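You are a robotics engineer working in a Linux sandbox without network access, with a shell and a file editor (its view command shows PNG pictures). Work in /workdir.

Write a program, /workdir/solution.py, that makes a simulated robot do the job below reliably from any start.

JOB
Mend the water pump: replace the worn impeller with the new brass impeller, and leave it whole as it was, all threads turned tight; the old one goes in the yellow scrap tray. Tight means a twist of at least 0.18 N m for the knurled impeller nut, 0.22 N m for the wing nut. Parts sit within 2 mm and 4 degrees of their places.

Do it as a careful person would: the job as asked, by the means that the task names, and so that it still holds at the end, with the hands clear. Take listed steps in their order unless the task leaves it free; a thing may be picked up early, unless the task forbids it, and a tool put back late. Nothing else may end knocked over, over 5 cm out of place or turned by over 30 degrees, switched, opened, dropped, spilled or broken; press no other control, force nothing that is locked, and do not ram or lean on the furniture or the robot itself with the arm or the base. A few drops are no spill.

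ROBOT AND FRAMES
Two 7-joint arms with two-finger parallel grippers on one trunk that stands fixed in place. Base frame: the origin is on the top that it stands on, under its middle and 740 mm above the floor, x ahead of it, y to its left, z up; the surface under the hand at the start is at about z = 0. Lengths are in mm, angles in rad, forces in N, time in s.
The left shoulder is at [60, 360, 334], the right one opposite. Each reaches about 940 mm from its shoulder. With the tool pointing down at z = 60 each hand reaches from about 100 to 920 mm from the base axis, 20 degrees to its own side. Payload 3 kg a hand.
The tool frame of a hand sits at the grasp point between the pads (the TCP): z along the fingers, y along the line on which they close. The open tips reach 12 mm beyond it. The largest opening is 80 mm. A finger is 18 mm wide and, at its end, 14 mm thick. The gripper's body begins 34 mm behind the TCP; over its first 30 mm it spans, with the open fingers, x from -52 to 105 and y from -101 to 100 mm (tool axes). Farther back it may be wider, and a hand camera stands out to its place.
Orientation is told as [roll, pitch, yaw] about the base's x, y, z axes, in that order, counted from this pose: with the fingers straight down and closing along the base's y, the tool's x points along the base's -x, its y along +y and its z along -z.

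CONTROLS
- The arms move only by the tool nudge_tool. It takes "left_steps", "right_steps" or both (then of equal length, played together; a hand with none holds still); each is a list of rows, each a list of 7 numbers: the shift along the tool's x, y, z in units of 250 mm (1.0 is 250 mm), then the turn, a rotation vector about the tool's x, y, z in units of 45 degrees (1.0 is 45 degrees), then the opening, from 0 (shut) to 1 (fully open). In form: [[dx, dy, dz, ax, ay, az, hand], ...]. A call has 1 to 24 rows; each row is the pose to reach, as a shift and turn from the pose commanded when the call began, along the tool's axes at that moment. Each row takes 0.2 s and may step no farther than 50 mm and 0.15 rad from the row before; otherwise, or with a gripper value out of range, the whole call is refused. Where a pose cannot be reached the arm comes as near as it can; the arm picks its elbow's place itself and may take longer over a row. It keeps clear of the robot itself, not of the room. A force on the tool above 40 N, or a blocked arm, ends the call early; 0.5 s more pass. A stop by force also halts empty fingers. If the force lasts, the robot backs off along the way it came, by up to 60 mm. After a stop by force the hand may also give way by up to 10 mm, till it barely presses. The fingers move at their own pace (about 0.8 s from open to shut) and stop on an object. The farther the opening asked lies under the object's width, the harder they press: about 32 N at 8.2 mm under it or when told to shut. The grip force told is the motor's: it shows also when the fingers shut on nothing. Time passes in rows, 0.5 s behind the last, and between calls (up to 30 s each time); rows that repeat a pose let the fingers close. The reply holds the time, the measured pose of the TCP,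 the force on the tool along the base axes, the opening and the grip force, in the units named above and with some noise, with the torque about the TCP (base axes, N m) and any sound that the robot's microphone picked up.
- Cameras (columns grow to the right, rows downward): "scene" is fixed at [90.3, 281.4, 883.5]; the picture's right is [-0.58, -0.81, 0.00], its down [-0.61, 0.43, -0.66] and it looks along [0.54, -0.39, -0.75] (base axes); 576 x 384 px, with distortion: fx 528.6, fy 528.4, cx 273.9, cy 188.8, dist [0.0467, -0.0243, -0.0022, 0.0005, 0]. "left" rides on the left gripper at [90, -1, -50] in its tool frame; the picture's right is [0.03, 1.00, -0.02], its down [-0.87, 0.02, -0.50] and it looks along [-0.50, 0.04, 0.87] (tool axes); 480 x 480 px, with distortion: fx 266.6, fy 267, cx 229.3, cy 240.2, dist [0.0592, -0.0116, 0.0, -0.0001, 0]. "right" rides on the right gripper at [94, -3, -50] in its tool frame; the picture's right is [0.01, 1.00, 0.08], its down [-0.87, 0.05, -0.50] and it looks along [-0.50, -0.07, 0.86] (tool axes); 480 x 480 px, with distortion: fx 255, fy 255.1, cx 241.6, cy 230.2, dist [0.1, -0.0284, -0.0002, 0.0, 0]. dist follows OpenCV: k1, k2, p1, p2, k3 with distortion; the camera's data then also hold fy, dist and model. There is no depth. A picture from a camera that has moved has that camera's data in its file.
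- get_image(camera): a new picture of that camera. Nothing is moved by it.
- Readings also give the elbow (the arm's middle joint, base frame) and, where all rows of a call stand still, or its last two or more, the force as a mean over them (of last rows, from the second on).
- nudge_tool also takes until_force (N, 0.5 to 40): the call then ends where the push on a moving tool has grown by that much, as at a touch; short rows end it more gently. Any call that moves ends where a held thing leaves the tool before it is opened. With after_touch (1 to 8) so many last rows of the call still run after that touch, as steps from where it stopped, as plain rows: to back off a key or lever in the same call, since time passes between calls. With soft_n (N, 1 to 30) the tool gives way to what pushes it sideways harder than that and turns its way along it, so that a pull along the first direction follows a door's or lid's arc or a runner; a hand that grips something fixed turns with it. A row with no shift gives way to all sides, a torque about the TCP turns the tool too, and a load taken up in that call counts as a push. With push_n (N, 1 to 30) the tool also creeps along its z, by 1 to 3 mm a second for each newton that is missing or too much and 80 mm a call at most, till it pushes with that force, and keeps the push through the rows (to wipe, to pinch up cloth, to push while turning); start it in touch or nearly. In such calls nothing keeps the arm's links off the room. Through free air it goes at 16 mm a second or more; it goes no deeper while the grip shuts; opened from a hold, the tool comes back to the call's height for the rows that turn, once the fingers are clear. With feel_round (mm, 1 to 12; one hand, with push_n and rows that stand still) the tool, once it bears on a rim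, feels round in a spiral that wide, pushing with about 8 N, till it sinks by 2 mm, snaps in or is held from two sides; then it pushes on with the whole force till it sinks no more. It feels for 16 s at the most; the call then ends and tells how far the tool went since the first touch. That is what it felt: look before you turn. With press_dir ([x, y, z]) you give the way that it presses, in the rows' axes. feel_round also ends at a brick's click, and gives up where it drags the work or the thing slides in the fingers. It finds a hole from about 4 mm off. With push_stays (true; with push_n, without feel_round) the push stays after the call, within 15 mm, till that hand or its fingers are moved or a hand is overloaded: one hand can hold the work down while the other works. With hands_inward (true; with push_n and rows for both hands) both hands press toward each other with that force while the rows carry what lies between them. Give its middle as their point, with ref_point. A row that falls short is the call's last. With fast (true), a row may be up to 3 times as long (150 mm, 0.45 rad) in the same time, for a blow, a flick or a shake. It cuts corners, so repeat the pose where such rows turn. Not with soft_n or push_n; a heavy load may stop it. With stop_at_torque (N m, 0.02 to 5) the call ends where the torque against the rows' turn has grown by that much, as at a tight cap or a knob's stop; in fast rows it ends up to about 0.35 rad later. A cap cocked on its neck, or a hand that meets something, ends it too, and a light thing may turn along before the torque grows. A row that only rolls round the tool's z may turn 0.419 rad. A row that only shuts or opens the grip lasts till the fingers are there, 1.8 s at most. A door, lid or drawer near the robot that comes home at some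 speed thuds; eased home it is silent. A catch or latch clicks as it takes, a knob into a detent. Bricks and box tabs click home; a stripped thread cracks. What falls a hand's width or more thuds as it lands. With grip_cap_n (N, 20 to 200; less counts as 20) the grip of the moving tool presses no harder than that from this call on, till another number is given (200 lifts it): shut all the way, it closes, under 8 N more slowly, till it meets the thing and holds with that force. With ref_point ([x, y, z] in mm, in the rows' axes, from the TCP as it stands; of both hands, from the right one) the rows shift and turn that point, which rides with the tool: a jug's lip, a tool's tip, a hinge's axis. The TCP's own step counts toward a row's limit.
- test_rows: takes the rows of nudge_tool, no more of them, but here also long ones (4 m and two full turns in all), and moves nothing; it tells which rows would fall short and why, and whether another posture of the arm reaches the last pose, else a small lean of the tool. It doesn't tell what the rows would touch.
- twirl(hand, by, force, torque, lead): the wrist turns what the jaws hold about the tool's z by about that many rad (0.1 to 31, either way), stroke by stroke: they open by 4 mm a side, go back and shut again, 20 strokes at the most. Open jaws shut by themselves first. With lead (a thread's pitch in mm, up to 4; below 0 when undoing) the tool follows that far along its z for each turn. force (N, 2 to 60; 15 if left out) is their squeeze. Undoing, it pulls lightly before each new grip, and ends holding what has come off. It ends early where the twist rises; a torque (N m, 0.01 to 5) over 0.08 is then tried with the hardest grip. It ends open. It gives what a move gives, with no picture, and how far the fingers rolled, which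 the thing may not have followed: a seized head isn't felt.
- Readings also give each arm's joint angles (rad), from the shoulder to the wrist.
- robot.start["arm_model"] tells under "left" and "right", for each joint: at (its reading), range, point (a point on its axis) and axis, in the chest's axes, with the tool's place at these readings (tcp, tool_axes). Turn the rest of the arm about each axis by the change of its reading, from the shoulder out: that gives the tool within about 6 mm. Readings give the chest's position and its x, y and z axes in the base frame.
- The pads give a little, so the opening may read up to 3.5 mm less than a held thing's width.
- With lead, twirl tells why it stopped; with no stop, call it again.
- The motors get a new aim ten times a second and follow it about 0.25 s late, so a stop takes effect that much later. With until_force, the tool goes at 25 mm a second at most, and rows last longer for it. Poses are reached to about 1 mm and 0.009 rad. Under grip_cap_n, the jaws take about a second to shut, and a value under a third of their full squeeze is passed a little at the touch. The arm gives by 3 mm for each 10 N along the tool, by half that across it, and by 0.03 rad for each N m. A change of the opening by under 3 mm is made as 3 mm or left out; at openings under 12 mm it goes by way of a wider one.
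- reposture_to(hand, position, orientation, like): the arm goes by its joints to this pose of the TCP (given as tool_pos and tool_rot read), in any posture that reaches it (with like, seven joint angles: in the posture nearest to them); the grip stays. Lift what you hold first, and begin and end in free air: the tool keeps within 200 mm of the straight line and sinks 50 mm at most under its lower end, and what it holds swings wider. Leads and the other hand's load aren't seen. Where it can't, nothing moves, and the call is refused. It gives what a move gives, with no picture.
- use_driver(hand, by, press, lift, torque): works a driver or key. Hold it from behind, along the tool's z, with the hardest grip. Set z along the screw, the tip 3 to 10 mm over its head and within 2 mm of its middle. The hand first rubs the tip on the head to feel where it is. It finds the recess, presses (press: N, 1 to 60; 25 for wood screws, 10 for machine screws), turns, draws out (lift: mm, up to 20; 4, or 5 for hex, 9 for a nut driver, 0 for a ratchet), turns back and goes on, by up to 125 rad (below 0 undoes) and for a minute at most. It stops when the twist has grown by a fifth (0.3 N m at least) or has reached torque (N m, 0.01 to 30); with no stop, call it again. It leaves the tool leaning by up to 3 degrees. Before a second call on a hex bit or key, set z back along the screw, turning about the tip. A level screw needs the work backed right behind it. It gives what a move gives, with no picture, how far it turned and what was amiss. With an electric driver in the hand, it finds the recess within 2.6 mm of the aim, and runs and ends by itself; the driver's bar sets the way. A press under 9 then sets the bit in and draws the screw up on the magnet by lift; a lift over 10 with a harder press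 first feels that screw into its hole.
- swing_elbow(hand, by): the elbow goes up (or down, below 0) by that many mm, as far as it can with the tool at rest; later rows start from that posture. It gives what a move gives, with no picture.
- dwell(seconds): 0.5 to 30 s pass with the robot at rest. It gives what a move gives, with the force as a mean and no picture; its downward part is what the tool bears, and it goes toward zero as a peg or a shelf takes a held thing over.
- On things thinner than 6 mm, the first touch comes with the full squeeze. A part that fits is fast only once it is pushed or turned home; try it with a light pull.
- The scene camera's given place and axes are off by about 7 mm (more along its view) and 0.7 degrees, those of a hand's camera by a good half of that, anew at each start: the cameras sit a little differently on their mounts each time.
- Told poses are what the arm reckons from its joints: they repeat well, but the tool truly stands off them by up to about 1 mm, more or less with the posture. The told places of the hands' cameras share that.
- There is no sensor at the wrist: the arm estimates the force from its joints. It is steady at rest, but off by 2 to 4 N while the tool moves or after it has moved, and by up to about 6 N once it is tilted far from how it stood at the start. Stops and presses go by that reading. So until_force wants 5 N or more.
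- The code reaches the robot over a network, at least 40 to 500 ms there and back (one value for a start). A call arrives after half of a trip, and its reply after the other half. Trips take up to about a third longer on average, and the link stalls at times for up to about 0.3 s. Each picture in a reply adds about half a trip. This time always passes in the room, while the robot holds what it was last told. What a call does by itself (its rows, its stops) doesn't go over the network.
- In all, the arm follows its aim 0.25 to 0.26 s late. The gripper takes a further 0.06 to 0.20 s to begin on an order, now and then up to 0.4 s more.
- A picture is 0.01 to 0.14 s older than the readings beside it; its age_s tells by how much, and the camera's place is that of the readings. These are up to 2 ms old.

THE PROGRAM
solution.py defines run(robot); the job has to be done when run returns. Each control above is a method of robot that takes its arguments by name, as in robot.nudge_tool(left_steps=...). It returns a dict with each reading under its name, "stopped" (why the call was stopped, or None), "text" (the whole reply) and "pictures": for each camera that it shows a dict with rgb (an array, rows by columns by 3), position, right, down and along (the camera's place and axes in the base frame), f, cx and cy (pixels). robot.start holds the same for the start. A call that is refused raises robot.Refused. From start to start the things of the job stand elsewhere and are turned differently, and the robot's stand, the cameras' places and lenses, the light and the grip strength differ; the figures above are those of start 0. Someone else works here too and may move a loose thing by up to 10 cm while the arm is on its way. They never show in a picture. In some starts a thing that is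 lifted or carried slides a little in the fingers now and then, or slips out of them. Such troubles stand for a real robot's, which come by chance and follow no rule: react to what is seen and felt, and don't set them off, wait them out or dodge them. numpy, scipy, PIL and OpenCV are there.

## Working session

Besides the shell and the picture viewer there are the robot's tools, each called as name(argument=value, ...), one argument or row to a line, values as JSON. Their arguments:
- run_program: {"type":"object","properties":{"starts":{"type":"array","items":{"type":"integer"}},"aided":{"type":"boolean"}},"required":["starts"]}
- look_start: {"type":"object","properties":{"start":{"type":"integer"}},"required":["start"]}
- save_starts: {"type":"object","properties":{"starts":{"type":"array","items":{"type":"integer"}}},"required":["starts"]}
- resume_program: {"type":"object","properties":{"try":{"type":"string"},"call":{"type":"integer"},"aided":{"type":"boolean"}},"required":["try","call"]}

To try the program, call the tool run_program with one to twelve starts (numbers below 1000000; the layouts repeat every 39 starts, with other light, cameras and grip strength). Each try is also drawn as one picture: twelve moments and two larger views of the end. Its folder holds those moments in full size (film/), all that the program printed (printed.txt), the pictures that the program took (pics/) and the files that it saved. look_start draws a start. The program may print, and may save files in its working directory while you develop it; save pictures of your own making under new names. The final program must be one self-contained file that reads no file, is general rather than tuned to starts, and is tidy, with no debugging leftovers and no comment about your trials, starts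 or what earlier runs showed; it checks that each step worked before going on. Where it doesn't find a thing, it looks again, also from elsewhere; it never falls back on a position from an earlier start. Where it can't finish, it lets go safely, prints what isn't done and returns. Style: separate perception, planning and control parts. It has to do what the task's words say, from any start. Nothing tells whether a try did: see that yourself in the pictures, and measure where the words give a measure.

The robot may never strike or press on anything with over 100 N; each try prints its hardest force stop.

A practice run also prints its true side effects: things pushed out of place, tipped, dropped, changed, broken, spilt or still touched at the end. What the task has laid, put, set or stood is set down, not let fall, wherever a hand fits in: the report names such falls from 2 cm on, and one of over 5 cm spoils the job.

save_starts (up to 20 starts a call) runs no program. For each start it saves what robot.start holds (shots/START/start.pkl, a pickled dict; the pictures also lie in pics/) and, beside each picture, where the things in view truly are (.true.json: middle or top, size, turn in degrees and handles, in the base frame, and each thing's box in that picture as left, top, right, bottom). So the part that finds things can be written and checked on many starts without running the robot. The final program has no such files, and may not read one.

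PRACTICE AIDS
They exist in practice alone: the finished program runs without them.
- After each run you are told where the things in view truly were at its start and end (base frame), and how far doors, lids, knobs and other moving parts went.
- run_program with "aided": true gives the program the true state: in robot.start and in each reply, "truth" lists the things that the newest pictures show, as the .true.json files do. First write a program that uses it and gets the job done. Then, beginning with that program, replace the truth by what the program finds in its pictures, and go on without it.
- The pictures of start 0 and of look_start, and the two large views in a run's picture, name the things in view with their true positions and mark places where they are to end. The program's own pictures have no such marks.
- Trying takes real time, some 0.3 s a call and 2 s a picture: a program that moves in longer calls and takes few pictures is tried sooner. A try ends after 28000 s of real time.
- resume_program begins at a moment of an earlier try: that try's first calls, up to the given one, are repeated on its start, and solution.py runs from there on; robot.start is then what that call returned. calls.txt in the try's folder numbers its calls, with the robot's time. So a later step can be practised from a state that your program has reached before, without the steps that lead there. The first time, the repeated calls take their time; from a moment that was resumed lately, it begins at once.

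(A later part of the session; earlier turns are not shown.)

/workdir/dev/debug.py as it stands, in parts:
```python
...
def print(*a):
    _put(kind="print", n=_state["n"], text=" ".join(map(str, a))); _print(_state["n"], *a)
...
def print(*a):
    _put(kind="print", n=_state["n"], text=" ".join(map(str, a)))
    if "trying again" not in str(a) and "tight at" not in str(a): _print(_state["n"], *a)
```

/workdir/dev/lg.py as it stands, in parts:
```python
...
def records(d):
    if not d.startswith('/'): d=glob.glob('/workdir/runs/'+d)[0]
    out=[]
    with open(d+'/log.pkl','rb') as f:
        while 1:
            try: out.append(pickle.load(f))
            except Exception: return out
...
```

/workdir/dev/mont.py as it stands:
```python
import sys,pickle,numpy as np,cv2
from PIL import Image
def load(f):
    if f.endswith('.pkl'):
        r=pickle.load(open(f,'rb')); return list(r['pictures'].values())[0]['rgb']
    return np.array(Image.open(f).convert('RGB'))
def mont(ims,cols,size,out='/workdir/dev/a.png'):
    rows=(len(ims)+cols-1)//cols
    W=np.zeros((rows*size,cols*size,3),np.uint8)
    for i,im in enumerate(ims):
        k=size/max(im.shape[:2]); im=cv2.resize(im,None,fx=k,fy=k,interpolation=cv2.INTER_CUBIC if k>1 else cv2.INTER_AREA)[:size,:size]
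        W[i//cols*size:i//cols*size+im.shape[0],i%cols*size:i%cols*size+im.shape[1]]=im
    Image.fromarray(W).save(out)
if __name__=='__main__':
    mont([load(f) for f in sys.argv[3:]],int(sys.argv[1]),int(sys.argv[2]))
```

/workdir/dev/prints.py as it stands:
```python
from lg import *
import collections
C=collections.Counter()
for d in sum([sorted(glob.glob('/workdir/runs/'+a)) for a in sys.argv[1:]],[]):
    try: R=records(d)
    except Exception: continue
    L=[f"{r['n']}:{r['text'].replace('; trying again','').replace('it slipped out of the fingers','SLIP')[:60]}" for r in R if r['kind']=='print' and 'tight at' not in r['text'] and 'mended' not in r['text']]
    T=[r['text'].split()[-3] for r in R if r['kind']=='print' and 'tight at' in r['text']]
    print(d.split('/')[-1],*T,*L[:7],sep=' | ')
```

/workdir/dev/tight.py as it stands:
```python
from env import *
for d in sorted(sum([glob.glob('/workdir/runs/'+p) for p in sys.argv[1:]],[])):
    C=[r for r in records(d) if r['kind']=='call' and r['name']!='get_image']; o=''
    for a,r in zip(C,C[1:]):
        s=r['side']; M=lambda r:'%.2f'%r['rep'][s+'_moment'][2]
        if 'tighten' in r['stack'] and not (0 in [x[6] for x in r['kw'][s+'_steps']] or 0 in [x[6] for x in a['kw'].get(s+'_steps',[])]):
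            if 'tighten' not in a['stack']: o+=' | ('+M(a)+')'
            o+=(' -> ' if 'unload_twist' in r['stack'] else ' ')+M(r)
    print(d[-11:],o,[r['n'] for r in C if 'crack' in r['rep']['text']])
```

run_program(
  starts=[149,116,101,94,41,45,50,53,59,66,73,76],
  aided=true,
)

```text
start 149: the program ran to its end; ended at 1345 s after 723 calls; force stops 0; side effects: none; picture: runs/044_start149/film.png
truly, at the start (base frame, mm): new brass impeller middle [13.0, -146.0, 5.0], turned -71.0 degrees; pump inlet cover middle [183.0, 42.0, 153.0], turned -97.0 degrees; knurled impeller nut middle [183.0, 42.0, 155.0], turned 141.0 degrees; wing nut middle [192.0, 109.0, 150.0], turned -78.0 degrees; wing nut middle [175.0, -25.0, 151.0], turned 14.0 degrees; pan top [242.0, -232.0, -4.0], turned -83.0 degrees; leaflet middle [448.0, 88.0, 132.0], turned -96.0 degrees
truly, at the end (base frame, mm): pump inlet cover middle [184.0, 42.0, 153.0], turned -97.0 degrees; knurled impeller nut middle [183.0, 42.0, 153.0], turned 11.0 degrees; wing nut middle [192.0, 109.0, 149.0], turned 42.0 degrees; wing nut middle [175.0, -25.0, 149.0], turned 15.0 degrees; worn impeller middle [256.0, -225.0, 9.0], turned -163.0 degrees; pan top [242.0, -232.0, -4.0], turned -83.0 degrees; yellow scrap tray middle [242.0, -232.0, 7.0], turned -83.0 degrees; leaflet middle [448.0, 88.0, 132.0], turned -96.0 degrees
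719 The pump is mended.

start 116: the program ran to its end; ended at 1516 s after 763 calls; force stops 0; side effects: none; picture: runs/044_start116/film.png
truly, at the start (base frame, mm): new brass impeller middle [388.0, -127.0, 12.0], turned -49.0 degrees; pump inlet cover middle [643.0, -246.0, 166.0], turned 175.0 degrees; knurled impeller nut middle [643.0, -246.0, 166.0], turned -73.0 degrees; wing nut middle [713.0, -252.0, 162.0], turned -69.0 degrees; wing nut middle [572.0, -241.0, 163.0], turned 141.0 degrees; pan top [336.0, -287.0, 2.0], turned 173.0 degrees; leaflet middle [698.0, -474.0, 132.0], turned 162.0 degrees
truly, at the end (base frame, mm): new brass impeller middle [642.0, -246.0, 142.0], turned -64.0 degrees; pump inlet cover middle [642.0, -246.0, 166.0], turned 175.0 degrees; knurled impeller nut middle [643.0, -246.0, 166.0], turned 176.0 degrees; wing nut middle [713.0, -252.0, 162.0], turned 49.0 degrees; wing nut middle [572.0, -241.0, 162.0], turned -133.0 degrees; worn impeller middle [358.0, -280.0, 16.0], turned 147.0 degrees; pan top [336.0, -287.0, 2.0], turned 173.0 degrees; yellow scrap tray middle [336.0, -287.0, 12.0], turned 173.0 degrees; leaflet middle [698.0, -474.0, 132.0], turned 162.0 degrees
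762 The pump is mended.

start 101: the program ran to its end; ended at 1639 s after 851 calls; force stops 0; side effects: none; picture: runs/044_start101/film.png
truly, at the start (base frame, mm): new brass impeller middle [577.0, 289.0, 3.0], turned 83.0 degrees; pump inlet cover middle [768.0, 231.0, 152.0], turned -150.0 degrees; knurled impeller nut middle [768.0, 231.0, 151.0], turned -150.0 degrees; wing nut middle [827.0, 265.0, 149.0], turned -95.0 degrees; wing nut middle [709.0, 197.0, 149.0], turned -161.0 degrees; pan top [616.0, 116.0, -6.0], turned -65.0 degrees; leaflet middle [777.0, -50.0, 133.0], turned -147.0 degrees; yellow scrap tray middle [616.0, 116.0, 5.0], turned -65.0 degrees
truly, at the end (base frame, mm): pump inlet cover middle [768.0, 231.0, 152.0], turned -150.0 degrees; knurled impeller nut middle [768.0, 231.0, 151.0], turned 98.0 degrees; wing nut middle [827.0, 265.0, 148.0], turned -85.0 degrees; wing nut middle [709.0, 197.0, 148.0], turned -100.0 degrees; worn impeller middle [617.0, 116.0, 7.0], turned -112.0 degrees; pan top [616.0, 116.0, -6.0], turned -65.0 degrees; yellow scrap tray middle [616.0, 116.0, 5.0], turned -65.0 degrees; leaflet middle [777.0, -50.0, 133.0], turned -147.0 degrees
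850 The pump is mended.

start 94: the program ran to its end; ended at 1243 s after 674 calls; force stops 0; side effects: none; picture: runs/044_start94/film.png
truly, at the start (base frame, mm): new brass impeller middle [449.0, -65.0, 14.0], turned 99.0 degrees; pump inlet cover middle [607.0, -156.0, 174.0], turned 176.0 degrees; knurled impeller nut middle [607.0, -156.0, 174.0], turned 150.0 degrees; wing nut middle [680.0, -162.0, 171.0], turned -78.0 degrees; wing nut middle [534.0, -151.0, 171.0], turned 31.0 degrees; pan top [400.0, -207.0, 3.0], turned 168.0 degrees; leaflet middle [549.0, -431.0, 142.0], turned 176.0 degrees; yellow scrap tray middle [400.0, -207.0, 13.0], turned 168.0 degrees
truly, at the end (base frame, mm): new brass impeller middle [607.0, -156.0, 148.0], turned 57.0 degrees; pump inlet cover middle [607.0, -156.0, 174.0], turned 176.0 degrees; knurled impeller nut middle [607.0, -156.0, 173.0], turned -27.0 degrees; wing nut middle [680.0, -162.0, 169.0], turned -104.0 degrees; wing nut middle [534.0, -151.0, 169.0], turned 79.0 degrees; worn impeller middle [401.0, -206.0, 17.0], turned -108.0 degrees; pan top [400.0, -207.0, 3.0], turned 168.0 degrees; yellow scrap tray middle [400.0, -207.0, 13.0], turned 168.0 degrees; leaflet middle [549.0, -431.0, 142.0], turned 176.0 degrees
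673 The pump is mended.

start 41: the program ran to its end; ended at 1611 s after 812 calls; force stops 0; side effects: none; picture: runs/044_start41/film.png
truly, at the start (base frame, mm): new brass impeller middle [663.0, 116.0, 3.0], turned 20.0 degrees; pump inlet cover middle [722.0, -37.0, 147.0], turned -172.0 degrees; knurled impeller nut middle [722.0, -37.0, 148.0], turned -99.0 degrees; wing nut middle [787.0, -28.0, 145.0], turned -142.0 degrees; wing nut middle [656.0, -46.0, 145.0], turned 37.0 degrees; pan top [437.0, -224.0, -6.0], turned -147.0 degrees; yellow scrap tray middle [437.0, -224.0, 6.0], turned -147.0 degrees
truly, at the end (base frame, mm): new brass impeller middle [721.0, -38.0, 125.0], turned 6.0 degrees; pump inlet cover middle [722.0, -37.0, 147.0], turned -172.0 degrees; knurled impeller nut middle [722.0, -37.0, 147.0], turned -17.0 degrees; wing nut middle [787.0, -28.0, 144.0], turned 165.0 degrees; wing nut middle [656.0, -46.0, 144.0], turned -90.0 degrees; worn impeller middle [437.0, -226.0, 7.0], turned -172.0 degrees; pan top [437.0, -224.0, -6.0], turned -147.0 degrees; yellow scrap tray middle [437.0, -224.0, 6.0], turned -147.0 degrees
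811 The pump is mended.

start 45: the program ran to its end; ended at 1429 s after 809 calls; force stops 0; side effects: none; picture: runs/044_start45/film.png
truly, at the start (base frame, mm): new brass impeller middle [457.0, 12.0, 7.0], turned 57.0 degrees; pump inlet cover middle [705.0, -71.0, 172.0], turned -173.0 degrees; knurled impeller nut middle [705.0, -71.0, 173.0], turned 7.0 degrees; wing nut middle [781.0, -62.0, 170.0], turned -42.0 degrees; wing nut middle [630.0, -80.0, 168.0], turned -173.0 degrees; pan top [418.0, -178.0, -4.0], turned -173.0 degrees; leaflet middle [813.0, -331.0, 130.0], turned -168.0 degrees; yellow scrap tray middle [418.0, -178.0, 6.0], turned -173.0 degrees
truly, at the end (base frame, mm): new brass impeller middle [705.0, -71.0, 146.0], turned 69.0 degrees; pump inlet cover middle [705.0, -70.0, 172.0], turned -174.0 degrees; knurled impeller nut middle [705.0, -71.0, 172.0], turned 142.0 degrees; wing nut middle [781.0, -62.0, 168.0], turned 159.0 degrees; wing nut middle [630.0, -80.0, 168.0], turned -13.0 degrees; worn impeller middle [415.0, -179.0, 11.0], turned 176.0 degrees; pan top [418.0, -178.0, -4.0], turned -173.0 degrees; yellow scrap tray middle [418.0, -178.0, 6.0], turned -173.0 degrees
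808 The pump is mended.

start 50: the program ran to its end; ended at 1463 s after 754 calls; force stops 0; side effects: none; picture: runs/044_start50/film.png
truly, at the start (base frame, mm): new brass impeller middle [569.0, -4.0, 12.0], turned 179.0 degrees; pump inlet cover middle [712.0, -21.0, 179.0], turned -167.0 degrees; knurled impeller nut middle [712.0, -21.0, 179.0], turned -33.0 degrees; wing nut middle [787.0, -3.0, 175.0], turned -167.0 degrees; wing nut middle [638.0, -39.0, 176.0], turned 125.0 degrees; pan top [395.0, -109.0, 1.0], turned -161.0 degrees; leaflet middle [761.0, -296.0, 140.0], turned -168.0 degrees
truly, at the end (base frame, mm): new brass impeller middle [712.0, -21.0, 153.0], turned -107.0 degrees; pump inlet cover middle [713.0, -21.0, 179.0], turned -166.0 degrees; knurled impeller nut middle [712.0, -21.0, 179.0], turned -147.0 degrees; wing nut middle [787.0, -3.0, 175.0], turned 173.0 degrees; wing nut middle [638.0, -39.0, 175.0], turned 7.0 degrees; worn impeller middle [396.0, -109.0, 16.0], turned 177.0 degrees; pan top [395.0, -109.0, 1.0], turned -161.0 degrees; yellow scrap tray middle [395.0, -109.0, 13.0], turned -161.0 degrees
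753 The pump is mended.

start 53: the program ran to its end; ended at 1452 s after 728 calls; force stops 0; side effects: none; picture: runs/044_start53/film.png
truly, at the start (base frame, mm): new brass impeller middle [513.0, -112.0, 13.0], turned 175.0 degrees; pump inlet cover middle [614.0, -257.0, 177.0], turned 178.0 degrees; knurled impeller nut middle [614.0, -257.0, 179.0], turned 164.0 degrees; wing nut middle [690.0, -260.0, 173.0], turned 178.0 degrees; wing nut middle [539.0, -255.0, 173.0], turned 178.0 degrees; pan top [334.0, -189.0, 2.0], turned 165.0 degrees; leaflet middle [663.0, -516.0, 137.0], turned -180.0 degrees
truly, at the end (base frame, mm): new brass impeller middle [614.0, -257.0, 151.0], turned 178.0 degrees; pump inlet cover middle [615.0, -258.0, 177.0], turned 178.0 degrees; knurled impeller nut middle [614.0, -257.0, 177.0], turned -39.0 degrees; wing nut middle [690.0, -260.0, 173.0], turned -64.0 degrees; wing nut middle [539.0, -255.0, 173.0], turned -73.0 degrees; worn impeller middle [333.0, -190.0, 17.0], turned -123.0 degrees; pan top [334.0, -189.0, 3.0], turned 165.0 degrees; yellow scrap tray middle [334.0, -189.0, 14.0], turned 165.0 degrees
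727 The pump is mended.

start 59: the program ran to its end; ended at 1267 s after 673 calls; force stops 0; side effects: none; picture: runs/044_start59/film.png
truly, at the start (base frame, mm): new brass impeller middle [463.0, -134.0, 10.0], turned 53.0 degrees; pump inlet cover middle [617.0, -260.0, 152.0], turned 179.0 degrees; knurled impeller nut middle [617.0, -260.0, 152.0], turned 179.0 degrees; wing nut middle [682.0, -261.0, 150.0], turned -108.0 degrees; wing nut middle [551.0, -258.0, 149.0], turned 179.0 degrees; pan top [324.0, -171.0, 1.0], turned 166.0 degrees; leaflet middle [527.0, -540.0, 131.0], turned 177.0 degrees; yellow scrap tray middle [324.0, -171.0, 12.0], turned 166.0 degrees
truly, at the end (base frame, mm): new brass impeller middle [617.0, -259.0, 130.0], turned 58.0 degrees; pump inlet cover middle [617.0, -260.0, 152.0], turned 179.0 degrees; wing nut middle [682.0, -261.0, 149.0], turned 80.0 degrees; worn impeller middle [326.0, -173.0, 14.0], turned -123.0 degrees; pan top [324.0, -171.0, 1.0], turned 166.0 degrees; yellow scrap tray middle [324.0, -171.0, 12.0], turned 166.0 degrees
672 The pump is mended.

start 66: the program ran to its end; ended at 1586 s after 857 calls; force stops 1, the hardest at 59 N; side effects: none; picture: runs/044_start66/film.png
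truly, at the start (base frame, mm): new brass impeller middle [565.0, 377.0, 4.0], turned 121.0 degrees; pump inlet cover middle [754.0, 374.0, 150.0], turned -144.0 degrees; knurled impeller nut middle [754.0, 374.0, 150.0], turned -144.0 degrees; wing nut middle [808.0, 414.0, 148.0], turned 175.0 degrees; wing nut middle [700.0, 334.0, 147.0], turned 9.0 degrees; pan top [506.0, 223.0, -6.0], turned -128.0 degrees; yellow scrap tray middle [506.0, 223.0, 5.0], turned -128.0 degrees
truly, at the end (base frame, mm): pump inlet cover middle [754.0, 374.0, 150.0], turned -143.0 degrees; knurled impeller nut middle [754.0, 374.0, 150.0], turned -141.0 degrees; wing nut middle [808.0, 414.0, 146.0], turned -45.0 degrees; wing nut middle [700.0, 334.0, 146.0], turned 133.0 degrees; worn impeller middle [506.0, 221.0, 8.0], turned -168.0 degrees; pan top [506.0, 223.0, -6.0], turned -128.0 degrees; yellow scrap tray middle [506.0, 223.0, 5.0], turned -128.0 degrees; leaflet middle [870.0, 112.0, 132.0], turned -145.0 degrees
856 The pump is mended.

start 73: the program ran to its end; ended at 1664 s after 872 calls; force stops 0; side effects: none; picture: runs/044_start73/film.png
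truly, at the start (base frame, mm): new brass impeller middle [517.0, 55.0, 8.0], turned -33.0 degrees; pump inlet cover middle [725.0, -22.0, 163.0], turned -171.0 degrees; knurled impeller nut middle [725.0, -22.0, 164.0], turned -11.0 degrees; wing nut middle [795.0, -12.0, 158.0], turned -171.0 degrees; wing nut middle [655.0, -33.0, 158.0], turned -171.0 degrees; pan top [470.0, -202.0, -2.0], turned 168.0 degrees; yellow scrap tray middle [470.0, -202.0, 9.0], turned 168.0 degrees
truly, at the end (base frame, mm): new brass impeller middle [725.0, -22.0, 138.0], turned -50.0 degrees; pump inlet cover middle [725.0, -21.0, 163.0], turned -171.0 degrees; knurled impeller nut middle [725.0, -22.0, 162.0], turned -82.0 degrees; wing nut middle [795.0, -12.0, 158.0], turned -70.0 degrees; wing nut middle [655.0, -33.0, 158.0], turned 39.0 degrees; worn impeller middle [470.0, -202.0, 12.0], turned 72.0 degrees; pan top [470.0, -202.0, -2.0], turned 168.0 degrees; yellow scrap tray middle [470.0, -202.0, 9.0], turned 168.0 degrees; leaflet middle [811.0, -214.0, 127.0], turned -169.0 degrees
871 The pump is mended.

start 76: the program ran to its end; ended at 1328 s after 760 calls; force stops 0; side effects: none; picture: runs/044_start76/film.png
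truly, at the start (base frame, mm): new brass impeller middle [441.0, -98.0, 12.0], turned 10.0 degrees; pump inlet cover middle [621.0, -195.0, 170.0], turned -178.0 degrees; knurled impeller nut middle [621.0, -195.0, 172.0], turned 32.0 degrees; wing nut middle [694.0, -192.0, 168.0], turned -92.0 degrees; wing nut middle [549.0, -198.0, 168.0], turned 1.0 degrees; pan top [377.0, -335.0, 2.0], turned -157.0 degrees; yellow scrap tray middle [377.0, -335.0, 13.0], turned -157.0 degrees; leaflet middle [708.0, -432.0, 123.0], turned 179.0 degrees
truly, at the end (base frame, mm): new brass impeller middle [622.0, -195.0, 145.0], turned 3.0 degrees; pump inlet cover middle [621.0, -195.0, 170.0], turned -177.0 degrees; knurled impeller nut middle [621.0, -195.0, 170.0], turned 149.0 degrees; wing nut middle [694.0, -192.0, 166.0], turned -9.0 degrees; wing nut middle [549.0, -198.0, 166.0], turned -2.0 degrees; worn impeller middle [377.0, -336.0, 16.0], turned 177.0 degrees; pan top [377.0, -335.0, 2.0], turned -157.0 degrees; yellow scrap tray middle [377.0, -335.0, 13.0], turned -157.0 degrees; leaflet middle [708.0, -432.0, 123.0], turned 179.0 degrees
759 The pump is mended.
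```

```bash
cd /workdir/dev && python3 prints.py '044*' && python3 tight.py '044*' | cut -c1-400 && python3 lg.py 044_start66 stop | cut -c1-330 | grep -v "torque\|spin" | head -30
```

```text
044_start101 | 0.28 | 0.83 | 0.87 | 437:SLIP
044_start116 | 0.24 | 1.11 | 0.92
044_start149 | 0.29 | 0.67 | 0.62 | 182:SLIP | 392:the arm refused a move (it found no way there; nothing moved
044_start41 | 0.45 | 1.05 | 0.71
044_start45 | 0.51 | 0.81 | 0.66 | 246:the arm met something
044_start50 | 0.48 | 0.70 | 0.61
044_start53 | 0.29 | 0.83 | 0.60 | 234:the cover needs another grip | 512:the fingers missed the cover
044_start59 | 0.49 | 0.61 | 0.55
044_start66 | 0.35 | 0.81 | 0.72 | 158:SLIP | 159:SLIP | 385:the arm met something | 508:SLIP
044_start73 | 0.27 | 0.71 | 0.77
044_start76 | 0.41 | 0.58 | 0.78 | 308:SLIP | 541:SLIP
044_start94 | 0.30 | 0.61 | 0.57
44_start101  | (0.66) 0.88 -> 0.05 | (0.00) 0.84 -> -0.03 []
44_start116  | (-0.01) -0.10 0.00 -0.01 0.01 -0.05 -0.07 -0.11 -0.20 -0.16 -0.13 0.97 -> -0.14 | (0.05) 0.17 0.30 0.24 0.25 0.20 0.33 0.37 0.46 -0.18 -0.05 -0.20 -0.07 -0.14 0.06 0.87 -> -0.05 []
44_start149  0.05 | (0.52) 0.82 -> 0.15 | (0.46) 0.72 -> 0.10 []
044_start41  | (-0.17) -0.11 -0.19 -0.16 0.15 0.22 0.31 0.30 0.37 0.44 0.48 0.51 0.49 0.64 0.58 0.62 -0.24 | (0.23) 0.58 0.59 0.72 -> -0.33 | (0.54) 0.53 0.68 -> -0.03 []
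044_start45  | (-0.16) -0.11 -0.09 -0.01 0.53 0.08 0.80 -> -0.01 | (0.23) 0.48 0.64 0.68 -> 0.02 []
044_start50  | (0.57) 0.80 -> 0.10 | (0.39) 0.56 0.70 -> 0.09 []
044_start53  | (0.31) 0.66 0.93 -> 0.10 | (0.28) 0.51 0.57 0.71 -> 0.11 []
044_start59  | (0.42) 0.53 0.51 0.52 0.14 0.12 0.14 0.08 0.17 0.54 0.82 -> 0.21 | (0.35) 0.51 0.52 0.56 0.63 0.67 0.76 -> 0.21 []
044_start66  0.00 | (0.17) 0.33 0.52 0.58 0.60 -0.05 0.02 0.05 0.10 0.00 0.71 -> -0.10 | (0.02) 0.02 0.06 0.43 0.78 -> 0.06 []
044_start73  | (-0.05) -0.13 -0.23 0.04 0.45 -0.08 0.05 0.59 -0.16 0.72 -> 0.01 | (0.40) 0.59 0.70 -> -0.07 []
044_start76  | (0.45) 0.70 -> 0.12 | (-0.06) 0.06 0.01 -0.02 0.10 0.11 0.04 0.06 0.05 0.01 0.07 0.86 -> 0.08 []
044_start94  | (0.02) 0.04 0.11 0.13 0.69 -> 0.08 | (0.44) 0.67 0.69 -> 0.12 []
94 t187 park/set_down/lower [663.  214.9   5.9] -0.007 0.003 -0.784 F[0. 1. 2.] Mz-0.11 w15.1 g41 HELD [-0.7 -0.6  5.9] tilt 0 stopped in row 6 (left hand): TOUCH
158 t324 reach_to/travel/cross [513.1  54.5 213.5] 0.002 0.009 -1.052 F[-0.  1.  3.] Mz-0.02 w0.0 g31 HELD [ -3.2  -1.3 213.5] tilt 0 heard: thud | stopped in row 11 (left hand): the held thing left the tool
159 t324 pursue/recover/grip [513.2  54.6 213.4] 0.004 0.009 -1.052 F[-0.  1.  3.] Mz-0.02 w0.0 g32 HELD [ -3.2  -1.8 213.4] tilt 0 stopped in row 1 (left hand): the held thing left the tool
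201 t403 park/set_down/lower [513.9  54.2   5.3] 0.000 -0.002 -1.040 F[-1. -0.  3.] Mz-0.06 w15.1 g40 HELD [-0.2 -0.   5.3] tilt 0 stopped in row 6 (left hand): TOUCH
231 t453 park/set_down/lower [704.1 543.7  30.9] 0.007 0.002 0.639 F[-0. -1. -1.] Mz0.1 w46.3 g40 HELD [-0.1  0.2 16.9] tilt 0 stopped in row 6 (left hand): TOUCH
385 t732 set_down/carry/settle [606.4 455.5  22.3] 0.000 -0.002 -1.567 F[0. 1. 3.] Mz-0.01 w0.0 g31 HELD [-1.4 -3.4 22.3] tilt 0 stopped in row 1 (left hand): the force on the tool passed its limit at 59 N (the readings are from after the stop)
426 t816 park/set_down/lower [603.9 454.7   5.6] 0.002 -0.003 -1.564 F[-2. -0.  4.] Mz0.08 w21.3 g40 HELD [ 0.3 -0.9  5.6] tilt 0 stopped in row 5 (left hand): TOUCH
461 t868 put_in_tray/set_down/lower [505.7 221.1  22.9] 0.007 0.009 -1.305 F[ 1. -1.  1.] Mz0.1 w23.4 g40 HELD [-0.  -0.8 14.9] tilt 0 stopped in row 5 (left hand): TOUCH
487 t909 fit/put_on/lower [754.  373.8 140.4] -0.002 0.000 -1.220 F[-0. -1.  0.] Mz0.12 w22.6 g40 HELD [ 0.2  0.1 13.4] tilt 0 stopped in row 7 (left hand): TOUCH
508 t938 carry/reach_to/travel [603.2 455.3 167.1] 0.002 0.000 0.009 F[0. 0. 4.] Mz-0.02 w0.0 g31 HELD [  2.2   2.4 167.1] tilt 0 heard: thud | stopped in row 7 (left hand): the held thing left the tool
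552 t1029 fit/put_on/lower [753.3 374.7 163.2] 0.000 0.003 -0.779 F[-0.  1.  2.] Mz0.18 w21.3 g40 HELD [-1.  -0.   6.2] tilt 0 stopped in row 7 (left hand): TOUCH
680 t1252 fit/put_on/lower [753.5 373.9 167.4] -0.004 0.004 0.643 F[ 0.  1. -2.] Mz-0.05 w46.3 g40 HELD [ 0.3  0.4 17.4] tilt 0 stopped in row 22 (left hand): TOUCH
707 t1288 fit/put_on/lower [699.8 334.2 158. ] 0.002 0.038 -0.785 F[-0.  0.  4.] Mz-0.01 w15.1 g40 HELD [-0.5 -0.   5. ] tilt 0 stopped in row 12 (left hand): TOUCH
765 t1412 fit/screw_down/tighten [699.2 333.7 161.6] 0.000 0.003 -1.352 F[1. 2. 2.] Mz-0.05 w20.5 g1  stopped in row 1 (left hand): the held thing left the tool
798 t1458 fit/put_on/lower [808.5 413.5 157.6] -0.005 0.000 -0.785 F[-1.  2.  2.] Mz0.0 w15.1 g40 HELD [0.7 0.  4.6] tilt 0 stopped in row 12 (left hand): TOUCH
```

View /workdir/runs/044_start59/film.png

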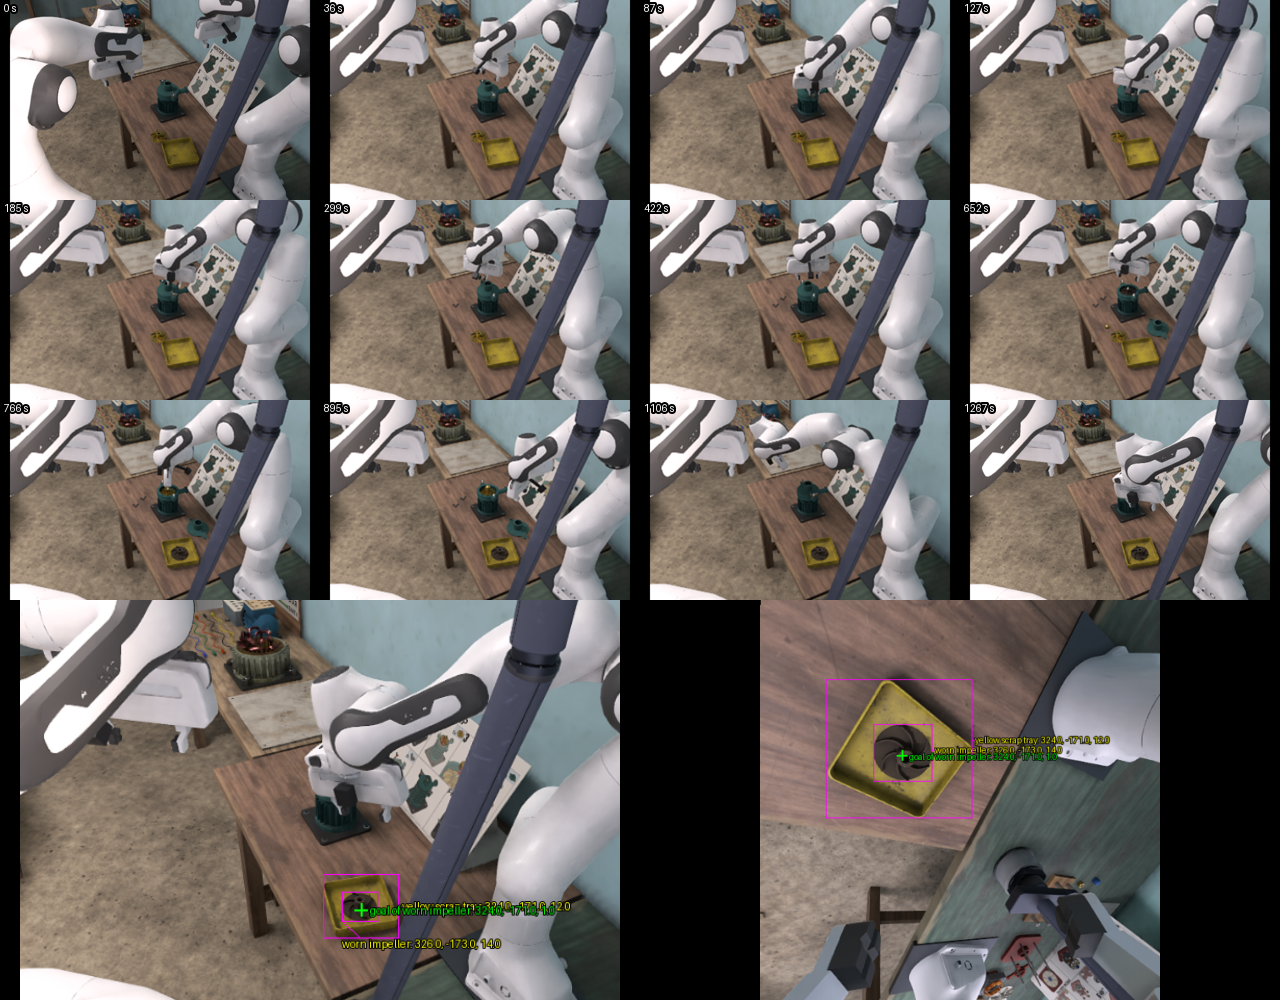

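```bash
cd /workdir/dev && cat lg.py | head -50; python3 - <<'E'
from env import *
for s in ('116','73','41'):
    R=records('/workdir/runs/044_start'+s)
    C=[r for r in R if r['kind']=='call']
    print('==',s)
    for a,r in zip(C,C[1:]):
        if 'tighten' in r['stack'] or 'tighten' in a['stack']:
            if a['name']=='get_image': continue
            sd=a['side']; p=a['rep']
            if p[sd+'_width']>22.5 and p[sd+'_finger_force']>30: continue
            print(a['n'],a['stack'][-1],np.round(p[sd+'_tool_pos'],1),np.round(p[sd+'_tool_rot'],3),p[sd+'_force'],p[sd+'_moment'],p[sd+'_width'],p[sd+'_finger_force'],str(p['stopped'])[:40])
E
```

```text
"""python3 dev/lg.py RUNDIR [from to] : compact call log"""
import sys,pickle,glob,numpy as np
from scipy.spatial.transform import Rotation
np.set_printoptions(suppress=True,precision=1,linewidth=250)
def records(d):
    if not d.startswith('/'): d=glob.glob('/workdir/runs/'+d)[0]
    out=[]
    with open(d+'/log.pkl','rb') as f:
        while 1:
            try: out.append(pickle.load(f))
            except Exception: return out
NAMES={'first wing nut':'wing nut','second wing nut':'wing nut','cover':'pump inlet cover','knurled nut':'knurled impeller nut','worn impeller':'worn impeller','brass impeller':'new brass impeller'}
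def tr(truth,name,p):
    ts=[t for t in truth or [] if t['name']==NAMES.get(name,name)]
    return min(ts,key=lambda t:np.linalg.norm(np.array(t['centre'])-p)) if ts else None
def foot(t): return np.r_[t['centre'][:2],t['foot_top_z'][0]]
def extra(rep): return [x[:150] for x in rep.get('text','').split('\n') if x and not x.startswith(('left_','right_','chest','time_s','stops so far')) and 'joints allow' not in x]
def lines(R):
    truth=None
    for r in R:
        if r['kind']=='call':
            rep=r['rep']; truth=rep.get('truth',truth); s=r['side']
            if r['name']=='get_image': yield r['n'],'pic',f"{r['n']} PIC {'/'.join(r['stack'])}"; continue
            if s is None: continue
            p=np.array(rep[s+'_tool_pos']); h=''
            if r['held']:
                t=tr(truth,r['held'],p)
                if t: h=f"HELD {(t['centre']-p)@Rotation.from_euler('xyz',rep[s+'_tool_rot']).as_matrix()@np.diag([-1,1,-1.])} tilt {t['tilt']}"
            elif 'spin' in r['stack'] or 'screw_tight' in r['stack']:
                ts=[t for t in truth or [] if 'nut' in t['name']]
                if ts: t=min(ts,key=lambda t:np.linalg.norm(np.array(t['centre'])-p)); h=f"nut {t['centre']} y{t['yaw']} t{t['tilt']}"
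            yield r['n'],('stop' if extra(rep) else 'call'),f"{r['n']} t{rep['time_s']:.0f} {'/'.join(r['stack'][-3:])} {p} {' '.join('%.3f'%a for a in rep[s+'_tool_rot'])} F{np.array(rep[s+'_force']).round()} Mz{rep[s+'_moment'][2]} w{rep[s+'_width']} g{rep[s+'_finger_force']:.0f} {h} {' | '.join(x.replace('the force on the tool changed by as much as was asked','TOUCH').split('; the commanded')[0] for x in extra(rep))}"
        elif r['kind']=='print': yield r['n'],'print',f"{r['n']} PRINT {r['text']}"
        elif r['kind']=='see':
            res=r['result']
            if r['name'].startswith('locate') and res and res[1]:
                sc,p=res; t=tr(truth,p['name'],p['position']); per=60 if 'impeller' in p['name'] else 180
                h={'cover':46.2,'worn impeller':26.1,'brass impeller':26.1}.get(p['name'],20)*p['scale']/2
                e=f"err {p['position']+p['axes'][:,2]*h-t['centre']} dyaw {(np.degrees(np.arctan2(p['axes'][1,0],p['axes'][0,0]))-t['yaw']+per/2)%per-per/2:.1f} tilt {np.degrees(np.arccos(min(1,p['axes'][2,2]))):.0f}/{t['tilt']}" if t else ''
                yield r['n'],'see',f"{r['n']} SEE {r['stack'][-1]} {r['name'][7:]} {p['name']} {sc:.2f} {p['position']} rise {(p['position']-p['seat'])[2]:.1f} {e}"
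            else: yield r['n'],'see',f"{r['n']} SEE {r['name']} {res}"
if __name__=='__main__':
    a=sys.argv; R=records(a[1])
    if len(a)>3:
        for n,k,l in lines(R):
            if int(a[2])<=n<=int(a[3]): print(l)
    else:
        for n,k,l in lines(R):
            if k in (a[2].split(',') if len(a)>2 else ('see','print','stop')): print(l)
== 116
530 grip [ 642.4 -246.4  172.5] [0.   0.   1.68] [0.3, 0.8, -2.1] [-0.29, -0.01, -0.12] 33.7 0.1 None
533 grip [ 642.7 -246.2  172.7] [0.   0.   1.47] [0.0, 0.3, -0.1] [-0.27, -0.14, -0.13] 34.2 0.0 None
642 spin [ 571.5 -241.5  177.5] [0.   0.   0.46] [1.2, -0.5, -1.2] [-0.12, -0.03, -0.01] 21.4 0.0 stopped in row 17 (right hand): the torq
643 tighten [ 571.6 -241.6  177.2] [0.   0.   0.42] [-0.1, -0.2, -1.6] [-0.13, -0.04, -0.1] 21.4 0.1 None
644 tighten [ 571.6 -241.6  177.2] [0.   0.   0.38] [0.7, -0.6, -0.6] [-0.03, -0.04, 0.0] 21.4 0.1 None
645 tighten [ 571.7 -241.6  177.2] [0.   0.   0.35] [0.4, 0.0, -0.6] [-0.1, -0.06, -0.01] 21.4 0.0 None
646 tighten [ 571.7 -241.7  177.1] [-0.    0.    0.32] [0.5, 1.1, -1.0] [-0.21, -0.02, 0.01] 21.8 0.6 None
647 tighten [ 571.7 -241.6  177.1] [-0.    0.    0.29] [-1.4, 1.9, -0.9] [-0.41, -0.24, -0.05] 21.6 0.1 None
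648 tighten [ 571.8 -241.7  177.1] [-0.    0.    0.24] [-0.1, -0.5, -0.7] [-0.17, -0.07, -0.07] 21.6 0.1 None
649 tighten [ 571.7 -241.6  177. ] [-0.    0.    0.21] [1.1, -0.7, -0.2] [0.05, 0.03, -0.11] 21.6 0.1 None
650 tighten [ 571.8 -241.7  177.1] [-0.    0.    0.18] [0.5, -0.6, -2.2] [-0.13, 0.03, -0.2] 21.6 0.1 None
651 tighten [ 571.8 -241.6  177. ] [-0.    0.    0.14] [0.1, -0.3, -1.2] [-0.12, 0.05, -0.16] 21.6 0.0 None
652 tighten [ 571.8 -241.5  177. ] [-0.   0.   0.1] [0.9, -0.5, -1.5] [-0.1, 0.08, -0.13] 21.8 0.9 None
653 tighten [ 571.8 -241.5  177. ] [-0.    0.    0.11] [-0.3, -1.2, -1.5] [0.04, -0.21, 0.97] 19.0 31.7 None
654 grip [ 571.8 -241.5  177. ] [-0.    0.    0.07] [-0.4, 0.2, -1.1] [-0.13, -0.09, -0.14] 33.2 0.1 None
731 spin [ 713.3 -253.   177.9] [0.   0.   0.64] [-0.3, 0.0, -0.6] [-0.26, -0.15, 0.05] 19.7 4.9 stopped in row 12 (right hand): the torq
732 tighten [ 713.3 -252.9  177.9] [0.   0.   0.61] [0.1, -0.6, 0.2] [-0.33, -0.17, 0.17] 20.2 6.7 None
733 tighten [ 713.3 -252.8  177.9] [0.   0.   0.57] [-0.1, 0.3, -0.9] [-0.52, -0.15, 0.3] 20.6 8.1 None
734 tighten [ 713.3 -252.8  177.9] [0.   0.   0.54] [0.9, 0.3, 0.1] [-0.46, 0.0, 0.24] 20.6 8.5 None
735 tighten [ 713.3 -252.9  177.9] [0.   0.   0.51] [-0.1, 0.3, -0.3] [-0.46, 0.01, 0.25] 20.7 9.1 None
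736 tighten [ 713.3 -252.9  177.9] [0.   0.   0.47] [-0.1, 0.3, -0.3] [-0.3, -0.03, 0.2] 20.9 9.5 None
737 tighten [ 713.3 -252.9  177.9] [0.   0.   0.44] [-0.4, -0.5, -0.9] [-0.28, -0.02, 0.33] 21.1 10.0 None
738 tighten [ 713.3 -252.8  177.9] [0.   0.   0.41] [-0.3, -0.9, -0.9] [-0.3, 0.08, 0.37] 21.2 11.1 None
739 tighten [ 713.4 -252.8  177.9] [0.   0.   0.37] [0.1, -0.9, -1.1] [-0.26, 0.06, 0.46] 21.4 11.7 None
740 tighten [ 713.4 -252.7  177.9] [0.   0.   0.32] [0.0, -0.5, -1.1] [-0.25, 0.02, -0.18] 21.4 0.0 None
741 tighten [ 713.4 -253.   177.9] [0.   0.   0.28] [0.6, -0.3, -1.4] [-0.29, 0.12, -0.05] 21.4 0.1 None
742 tighten [ 713.3 -253.2  178. ] [0.   0.   0.26] [0.9, 0.8, -1.4] [-0.48, 0.08, -0.2] 21.2 0.0 None
743 tighten [ 713.3 -253.   177.9] [0.   0.   0.22] [-0.7, 0.3, -0.6] [-0.39, -0.06, -0.07] 21.2 0.1 None
744 tighten [ 713.3 -253.   177.9] [0.   0.   0.18] [0.3, 0.3, -0.2] [-0.34, 0.02, -0.14] 21.4 0.1 None
745 tighten [ 713.3 -252.9  177.9] [-0.    0.    0.17] [0.3, 0.9, -1.0] [-0.32, 0.0, 0.06] 19.4 3.0 None
746 tighten [ 713.4 -252.8  177.9] [-0.    0.    0.14] [-1.3, -0.5, -1.6] [-0.3, -0.29, 0.87] 19.4 32.7 None
747 grip [ 713.4 -253.   177.9] [-0.    0.    0.11] [-0.9, -0.6, -1.2] [-0.01, -0.27, -0.05] 33.2 0.1 None
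== 73
661 grip [724.6 -21.8 167.8] [0.   0.   1.12] [-0.9, -0.4, 0.8] [-0.1, 0.0, -0.02] 33.7 0.0 None
664 grip [724.8 -21.7 167.6] [0.   0.   0.92] [0.4, -0.8, 0.0] [0.02, 0.18, -0.02] 34.3 0.1 None
770 spin [654.3 -32.1 173.3] [-0.01 -0.    0.24] [-0.6, 0.0, 0.4] [-0.13, 0.03, -0.05] 21.1 0.1 stopped in row 24 (right hand): the torq
771 tighten [653.7 -32.6 173.1] [0.  0.  0.2] [-0.6, 0.1, 1.0] [-0.19, 0.04, -0.13] 21.1 0.0 None
772 tighten [653.7 -32.9 173.1] [0.   0.   0.17] [-0.5, 0.3, 0.2] [-0.18, 0.17, -0.23] 21.1 0.1 None
773 tighten [654.  -33.1 173.2] [0.   0.   0.13] [-0.1, -0.1, 1.3] [-0.14, 0.16, 0.04] 21.4 0.5 None
774 tighten [654.  -33.1 173.1] [0.   0.   0.11] [0.3, -0.7, 0.2] [-0.02, 0.12, 0.45] 17.2 22.9 None
775 tighten [654.1 -33.  172.9] [0.   0.   0.06] [0.3, 0.3, 0.3] [-0.07, 0.17, -0.08] 20.8 0.0 None
776 tighten [654.  -32.9 172.9] [0.   0.   0.03] [0.0, 0.0, 0.9] [-0.1, 0.13, 0.05] 21.4 2.0 None
777 tighten [654.  -32.9 172.9] [-0.    0.    0.01] [-0.1, -0.7, 0.9] [0.01, 0.1, 0.59] 17.8 24.5 None
778 tighten [654.  -32.8 173. ] [ 0.    0.   -0.04] [0.5, 0.8, 0.2] [-0.26, 0.17, -0.16] 21.4 0.3 None
779 tighten [654.  -32.9 173. ] [-0.    0.   -0.05] [-1.2, -0.6, 0.7] [-0.15, 0.05, 0.72] 19.8 31.6 None
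780 grip [654.  -32.8 173. ] [-0.    0.   -0.08] [-1.3, -0.1, 0.1] [-0.06, 0.03, 0.01] 32.7 0.1 None
853 spin [794.3 -12.3 172.6] [-0.05 -0.05  1.23] [0.7, -1.2, -0.4] [-0.05, 0.17, 0.4] 20.5 13.5 stopped in row 7 (right hand): the torqu
854 tighten [794.2 -12.2 172.6] [-0.05 -0.06  1.21] [-1.0, -3.8, 0.7] [-0.21, 0.19, 0.59] 21.1 15.1 None
855 tighten [794.1 -12.1 172.5] [-0.05 -0.06  1.18] [-0.1, -3.7, 0.8] [-0.17, 0.38, 0.7] 21.1 15.8 None
856 grip [794.7 -10.6 172.4] [-0.05 -0.06  1.16] [-0.4, -0.7, 0.2] [-0.2, 0.08, -0.07] 33.0 0.0 None
== 41
587 spin [721.9 -36.9 154.1] [ 0.   -0.    0.89] [-0.8, 1.1, 1.5] [-0.14, -0.37, -0.03] 21.3 32.2 stopped in row 8 (right hand): the torqu
588 grip [722.  -36.9 154.1] [ 0.   -0.    0.89] [-0.9, 1.2, 2.4] [-0.06, -0.04, -0.08] 21.0 32.4 None
589 tighten [722.  -37.  154.1] [ 0.   -0.    0.76] [0.1, 1.3, 0.5] [-0.33, -0.12, 0.08] 21.6 32.2 None
590 grip [721.9 -37.  154. ] [ 0.   -0.    0.74] [-1.0, 2.2, 0.3] [-0.31, -0.17, -0.12] 31.6 0.0 None
591 grip [722. -37. 154.] [ 0.   -0.    0.75] [-1.2, 1.9, 0.4] [-0.16, -0.13, -0.05] 21.6 32.3 None
592 tighten [722.2 -37.  154. ] [ 0.   -0.    0.55] [-0.5, 0.7, -0.2] [-0.11, -0.18, -0.04] 22.4 32.4 None
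593 grip [722.2 -37.  153.9] [ 0.   -0.    0.54] [-0.4, 0.9, 0.0] [-0.24, -0.27, -0.29] 32.5 0.0 None
594 grip [722.2 -37.  153.9] [ 0.   -0.    0.54] [-0.7, 1.4, 0.2] [-0.45, -0.36, -0.36] 22.4 32.3 None
595 tighten [722.  -37.3 153.9] [ 0.   -0.01  0.21] [0.0, 0.2, 0.9] [-0.24, -0.19, -0.15] 21.6 32.2 None
596 grip [722.  -37.3 153.8] [ 0.   -0.01  0.21] [-0.3, 0.4, 0.7] [-0.11, -0.13, -0.08] 31.6 0.1 None
597 grip [722.  -37.3 153.9] [ 0.   -0.01  0.21] [-0.6, 0.6, 0.9] [-0.26, -0.22, -0.17] 21.6 31.4 None
598 tighten [722.  -37.4 153.9] [ 0.   -0.01  0.12] [-1.4, 0.4, 2.5] [-0.08, -0.34, 0.03] 21.3 32.1 None
599 grip [722.  -37.4 153.9] [ 0.   -0.    0.12] [-1.3, -0.2, 2.5] [-0.11, -0.31, -0.06] 32.2 0.1 None
600 grip [722.  -37.4 153.9] [ 0.   -0.01  0.12] [-1.5, -0.2, 2.5] [-0.18, -0.37, -0.05] 21.0 31.8 None
601 tighten [721.8 -37.4 153.9] [ 0.    0.   -0.08] [-0.4, 0.5, 0.2] [-0.12, -0.17, 0.28] 21.8 32.4 None
602 grip [721.8 -37.4 153.9] [ 0.    0.   -0.09] [0.3, 1.0, -0.4] [-0.12, -0.12, -0.17] 31.9 0.0 None
694 spin [655.7 -46.1 157.1] [-0.   -0.    1.45] [-0.1, 0.9, -0.7] [-0.1, -0.09, -0.17] 21.8 1.4 stopped in row 5 (right hand): the torqu
695 tighten [655.6 -46.3 156.9] [-0.   -0.    1.41] [-0.3, 0.9, 0.1] [-0.12, -0.17, -0.11] 19.6 0.0 None
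696 tighten [655.6 -46.2 157. ] [-0.   -0.    1.37] [-0.7, 0.2, 1.4] [-0.03, -0.28, -0.19] 19.6 0.0 None
697 tighten [655.5 -46.2 157. ] [-0.   -0.    1.33] [-0.9, 0.0, 0.5] [0.03, -0.31, -0.16] 20.2 1.7 None
698 tighten [655.5 -46.  157.1] [-0.   -0.    1.31] [-0.7, 2.0, 1.7] [-0.17, -0.22, 0.15] 18.8 13.6 None
699 tighten [655.5 -46.  157.1] [-0.   -0.    1.28] [-1.0, 1.0, 0.1] [0.05, -0.11, 0.22] 18.8 13.0 None
700 tighten [655.5 -46.  157.1] [-0.   -0.    1.25] [-1.4, 1.1, 0.0] [-0.22, -0.38, 0.31] 18.8 12.9 None
701 tighten [655.5 -46.  157.1] [-0.   -0.    1.21] [-1.1, 1.6, 1.2] [-0.32, -0.36, 0.3] 18.8 13.4 None
702 tighten [655.5 -46.  157. ] [-0.   -0.    1.18] [-0.7, 0.0, 0.2] [-0.17, -0.32, 0.37] 18.8 13.3 None
703 tighten [655.5 -46.  157. ] [-0.   -0.    1.14] [-0.4, -0.4, 2.4] [-0.19, -0.2, 0.44] 18.8 13.2 None
704 tighten [655.5 -46.  157. ] [-0.    0.    1.11] [-0.6, 0.5, 1.3] [0.01, -0.13, 0.48] 18.8 13.6 None
705 tighten [655.5 -46.  157. ] [-0.    0.    1.07] [-0.5, -0.1, 1.0] [0.05, -0.06, 0.51] 19.0 13.6 None
706 tighten [655.5 -46.  157. ] [-0.    0.    1.04] [0.7, 0.6, 1.7] [-0.19, 0.06, 0.49] 19.0 14.2 None
707 tighten [655.5 -45.9 157. ] [-0.    0.    1.01] [-0.3, -0.1, 0.1] [-0.04, -0.17, 0.64] 19.3 15.1 None
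708 tighten [655.6 -45.9 157. ] [-0.    0.    0.97] [0.6, 0.0, 0.1] [-0.08, -0.09, 0.58] 19.3 15.2 None
709 tighten [655.6 -45.8 157. ] [-0.    0.    0.94] [-0.1, -0.2, 0.3] [0.3, -0.11, 0.62] 19.6 15.9 None
710 grip [655.6 -45.8 156.9] [0.   0.   0.92] [0.8, 0.6, -0.9] [0.22, -0.08, -0.24] 31.6 0.1 None
724 spin [655.7 -45.3 157.3] [ 0.  -0.   0.9] [0.1, 0.7, 0.1] [-0.15, -0.1, 0.23] 21.0 15.6 stopped in row 15 (right hand): the torq
725 tighten [655.7 -45.3 157.3] [ 0.   -0.01  0.88] [0.6, 3.9, 0.3] [0.04, -0.15, 0.58] 21.0 18.9 None
726 tighten [655.8 -45.3 157.3] [0.01 0.   0.84] [1.1, 4.8, -0.1] [-0.03, 0.1, 0.59] 21.0 18.9 None
727 tighten [655.8 -45.3 157.3] [ 0.   -0.    0.81] [1.6, 5.3, 0.6] [-0.27, 0.02, 0.72] 21.0 19.1 None
728 grip [655.8 -45.5 157.2] [ 0.   -0.01  0.8 ] [0.0, -0.1, 0.5] [0.13, 0.09, -0.33] 31.9 0.0 None
796 spin [787.6 -28.2 157.1] [-0.01  0.    2.26] [-0.3, 0.8, -0.4] [-0.08, -0.25, 0.54] 19.3 26.1 stopped in row 14 (right hand): the torq
797 tighten [787.5 -28.2 157.1] [-0.01  0.01  2.24] [0.2, 1.4, -2.6] [-0.01, -0.05, 0.53] 17.6 25.3 None
798 tighten [787.5 -28.2 157.1] [-0.    0.01  2.2 ] [-2.3, 0.1, 1.5] [-0.09, -0.1, 0.68] 17.6 24.7 None
799 grip [786.4 -28.1 156.7] [-0.01  0.    2.18] [-1.2, 0.8, 1.2] [0.04, -0.12, -0.03] 31.6 0.0 None
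```

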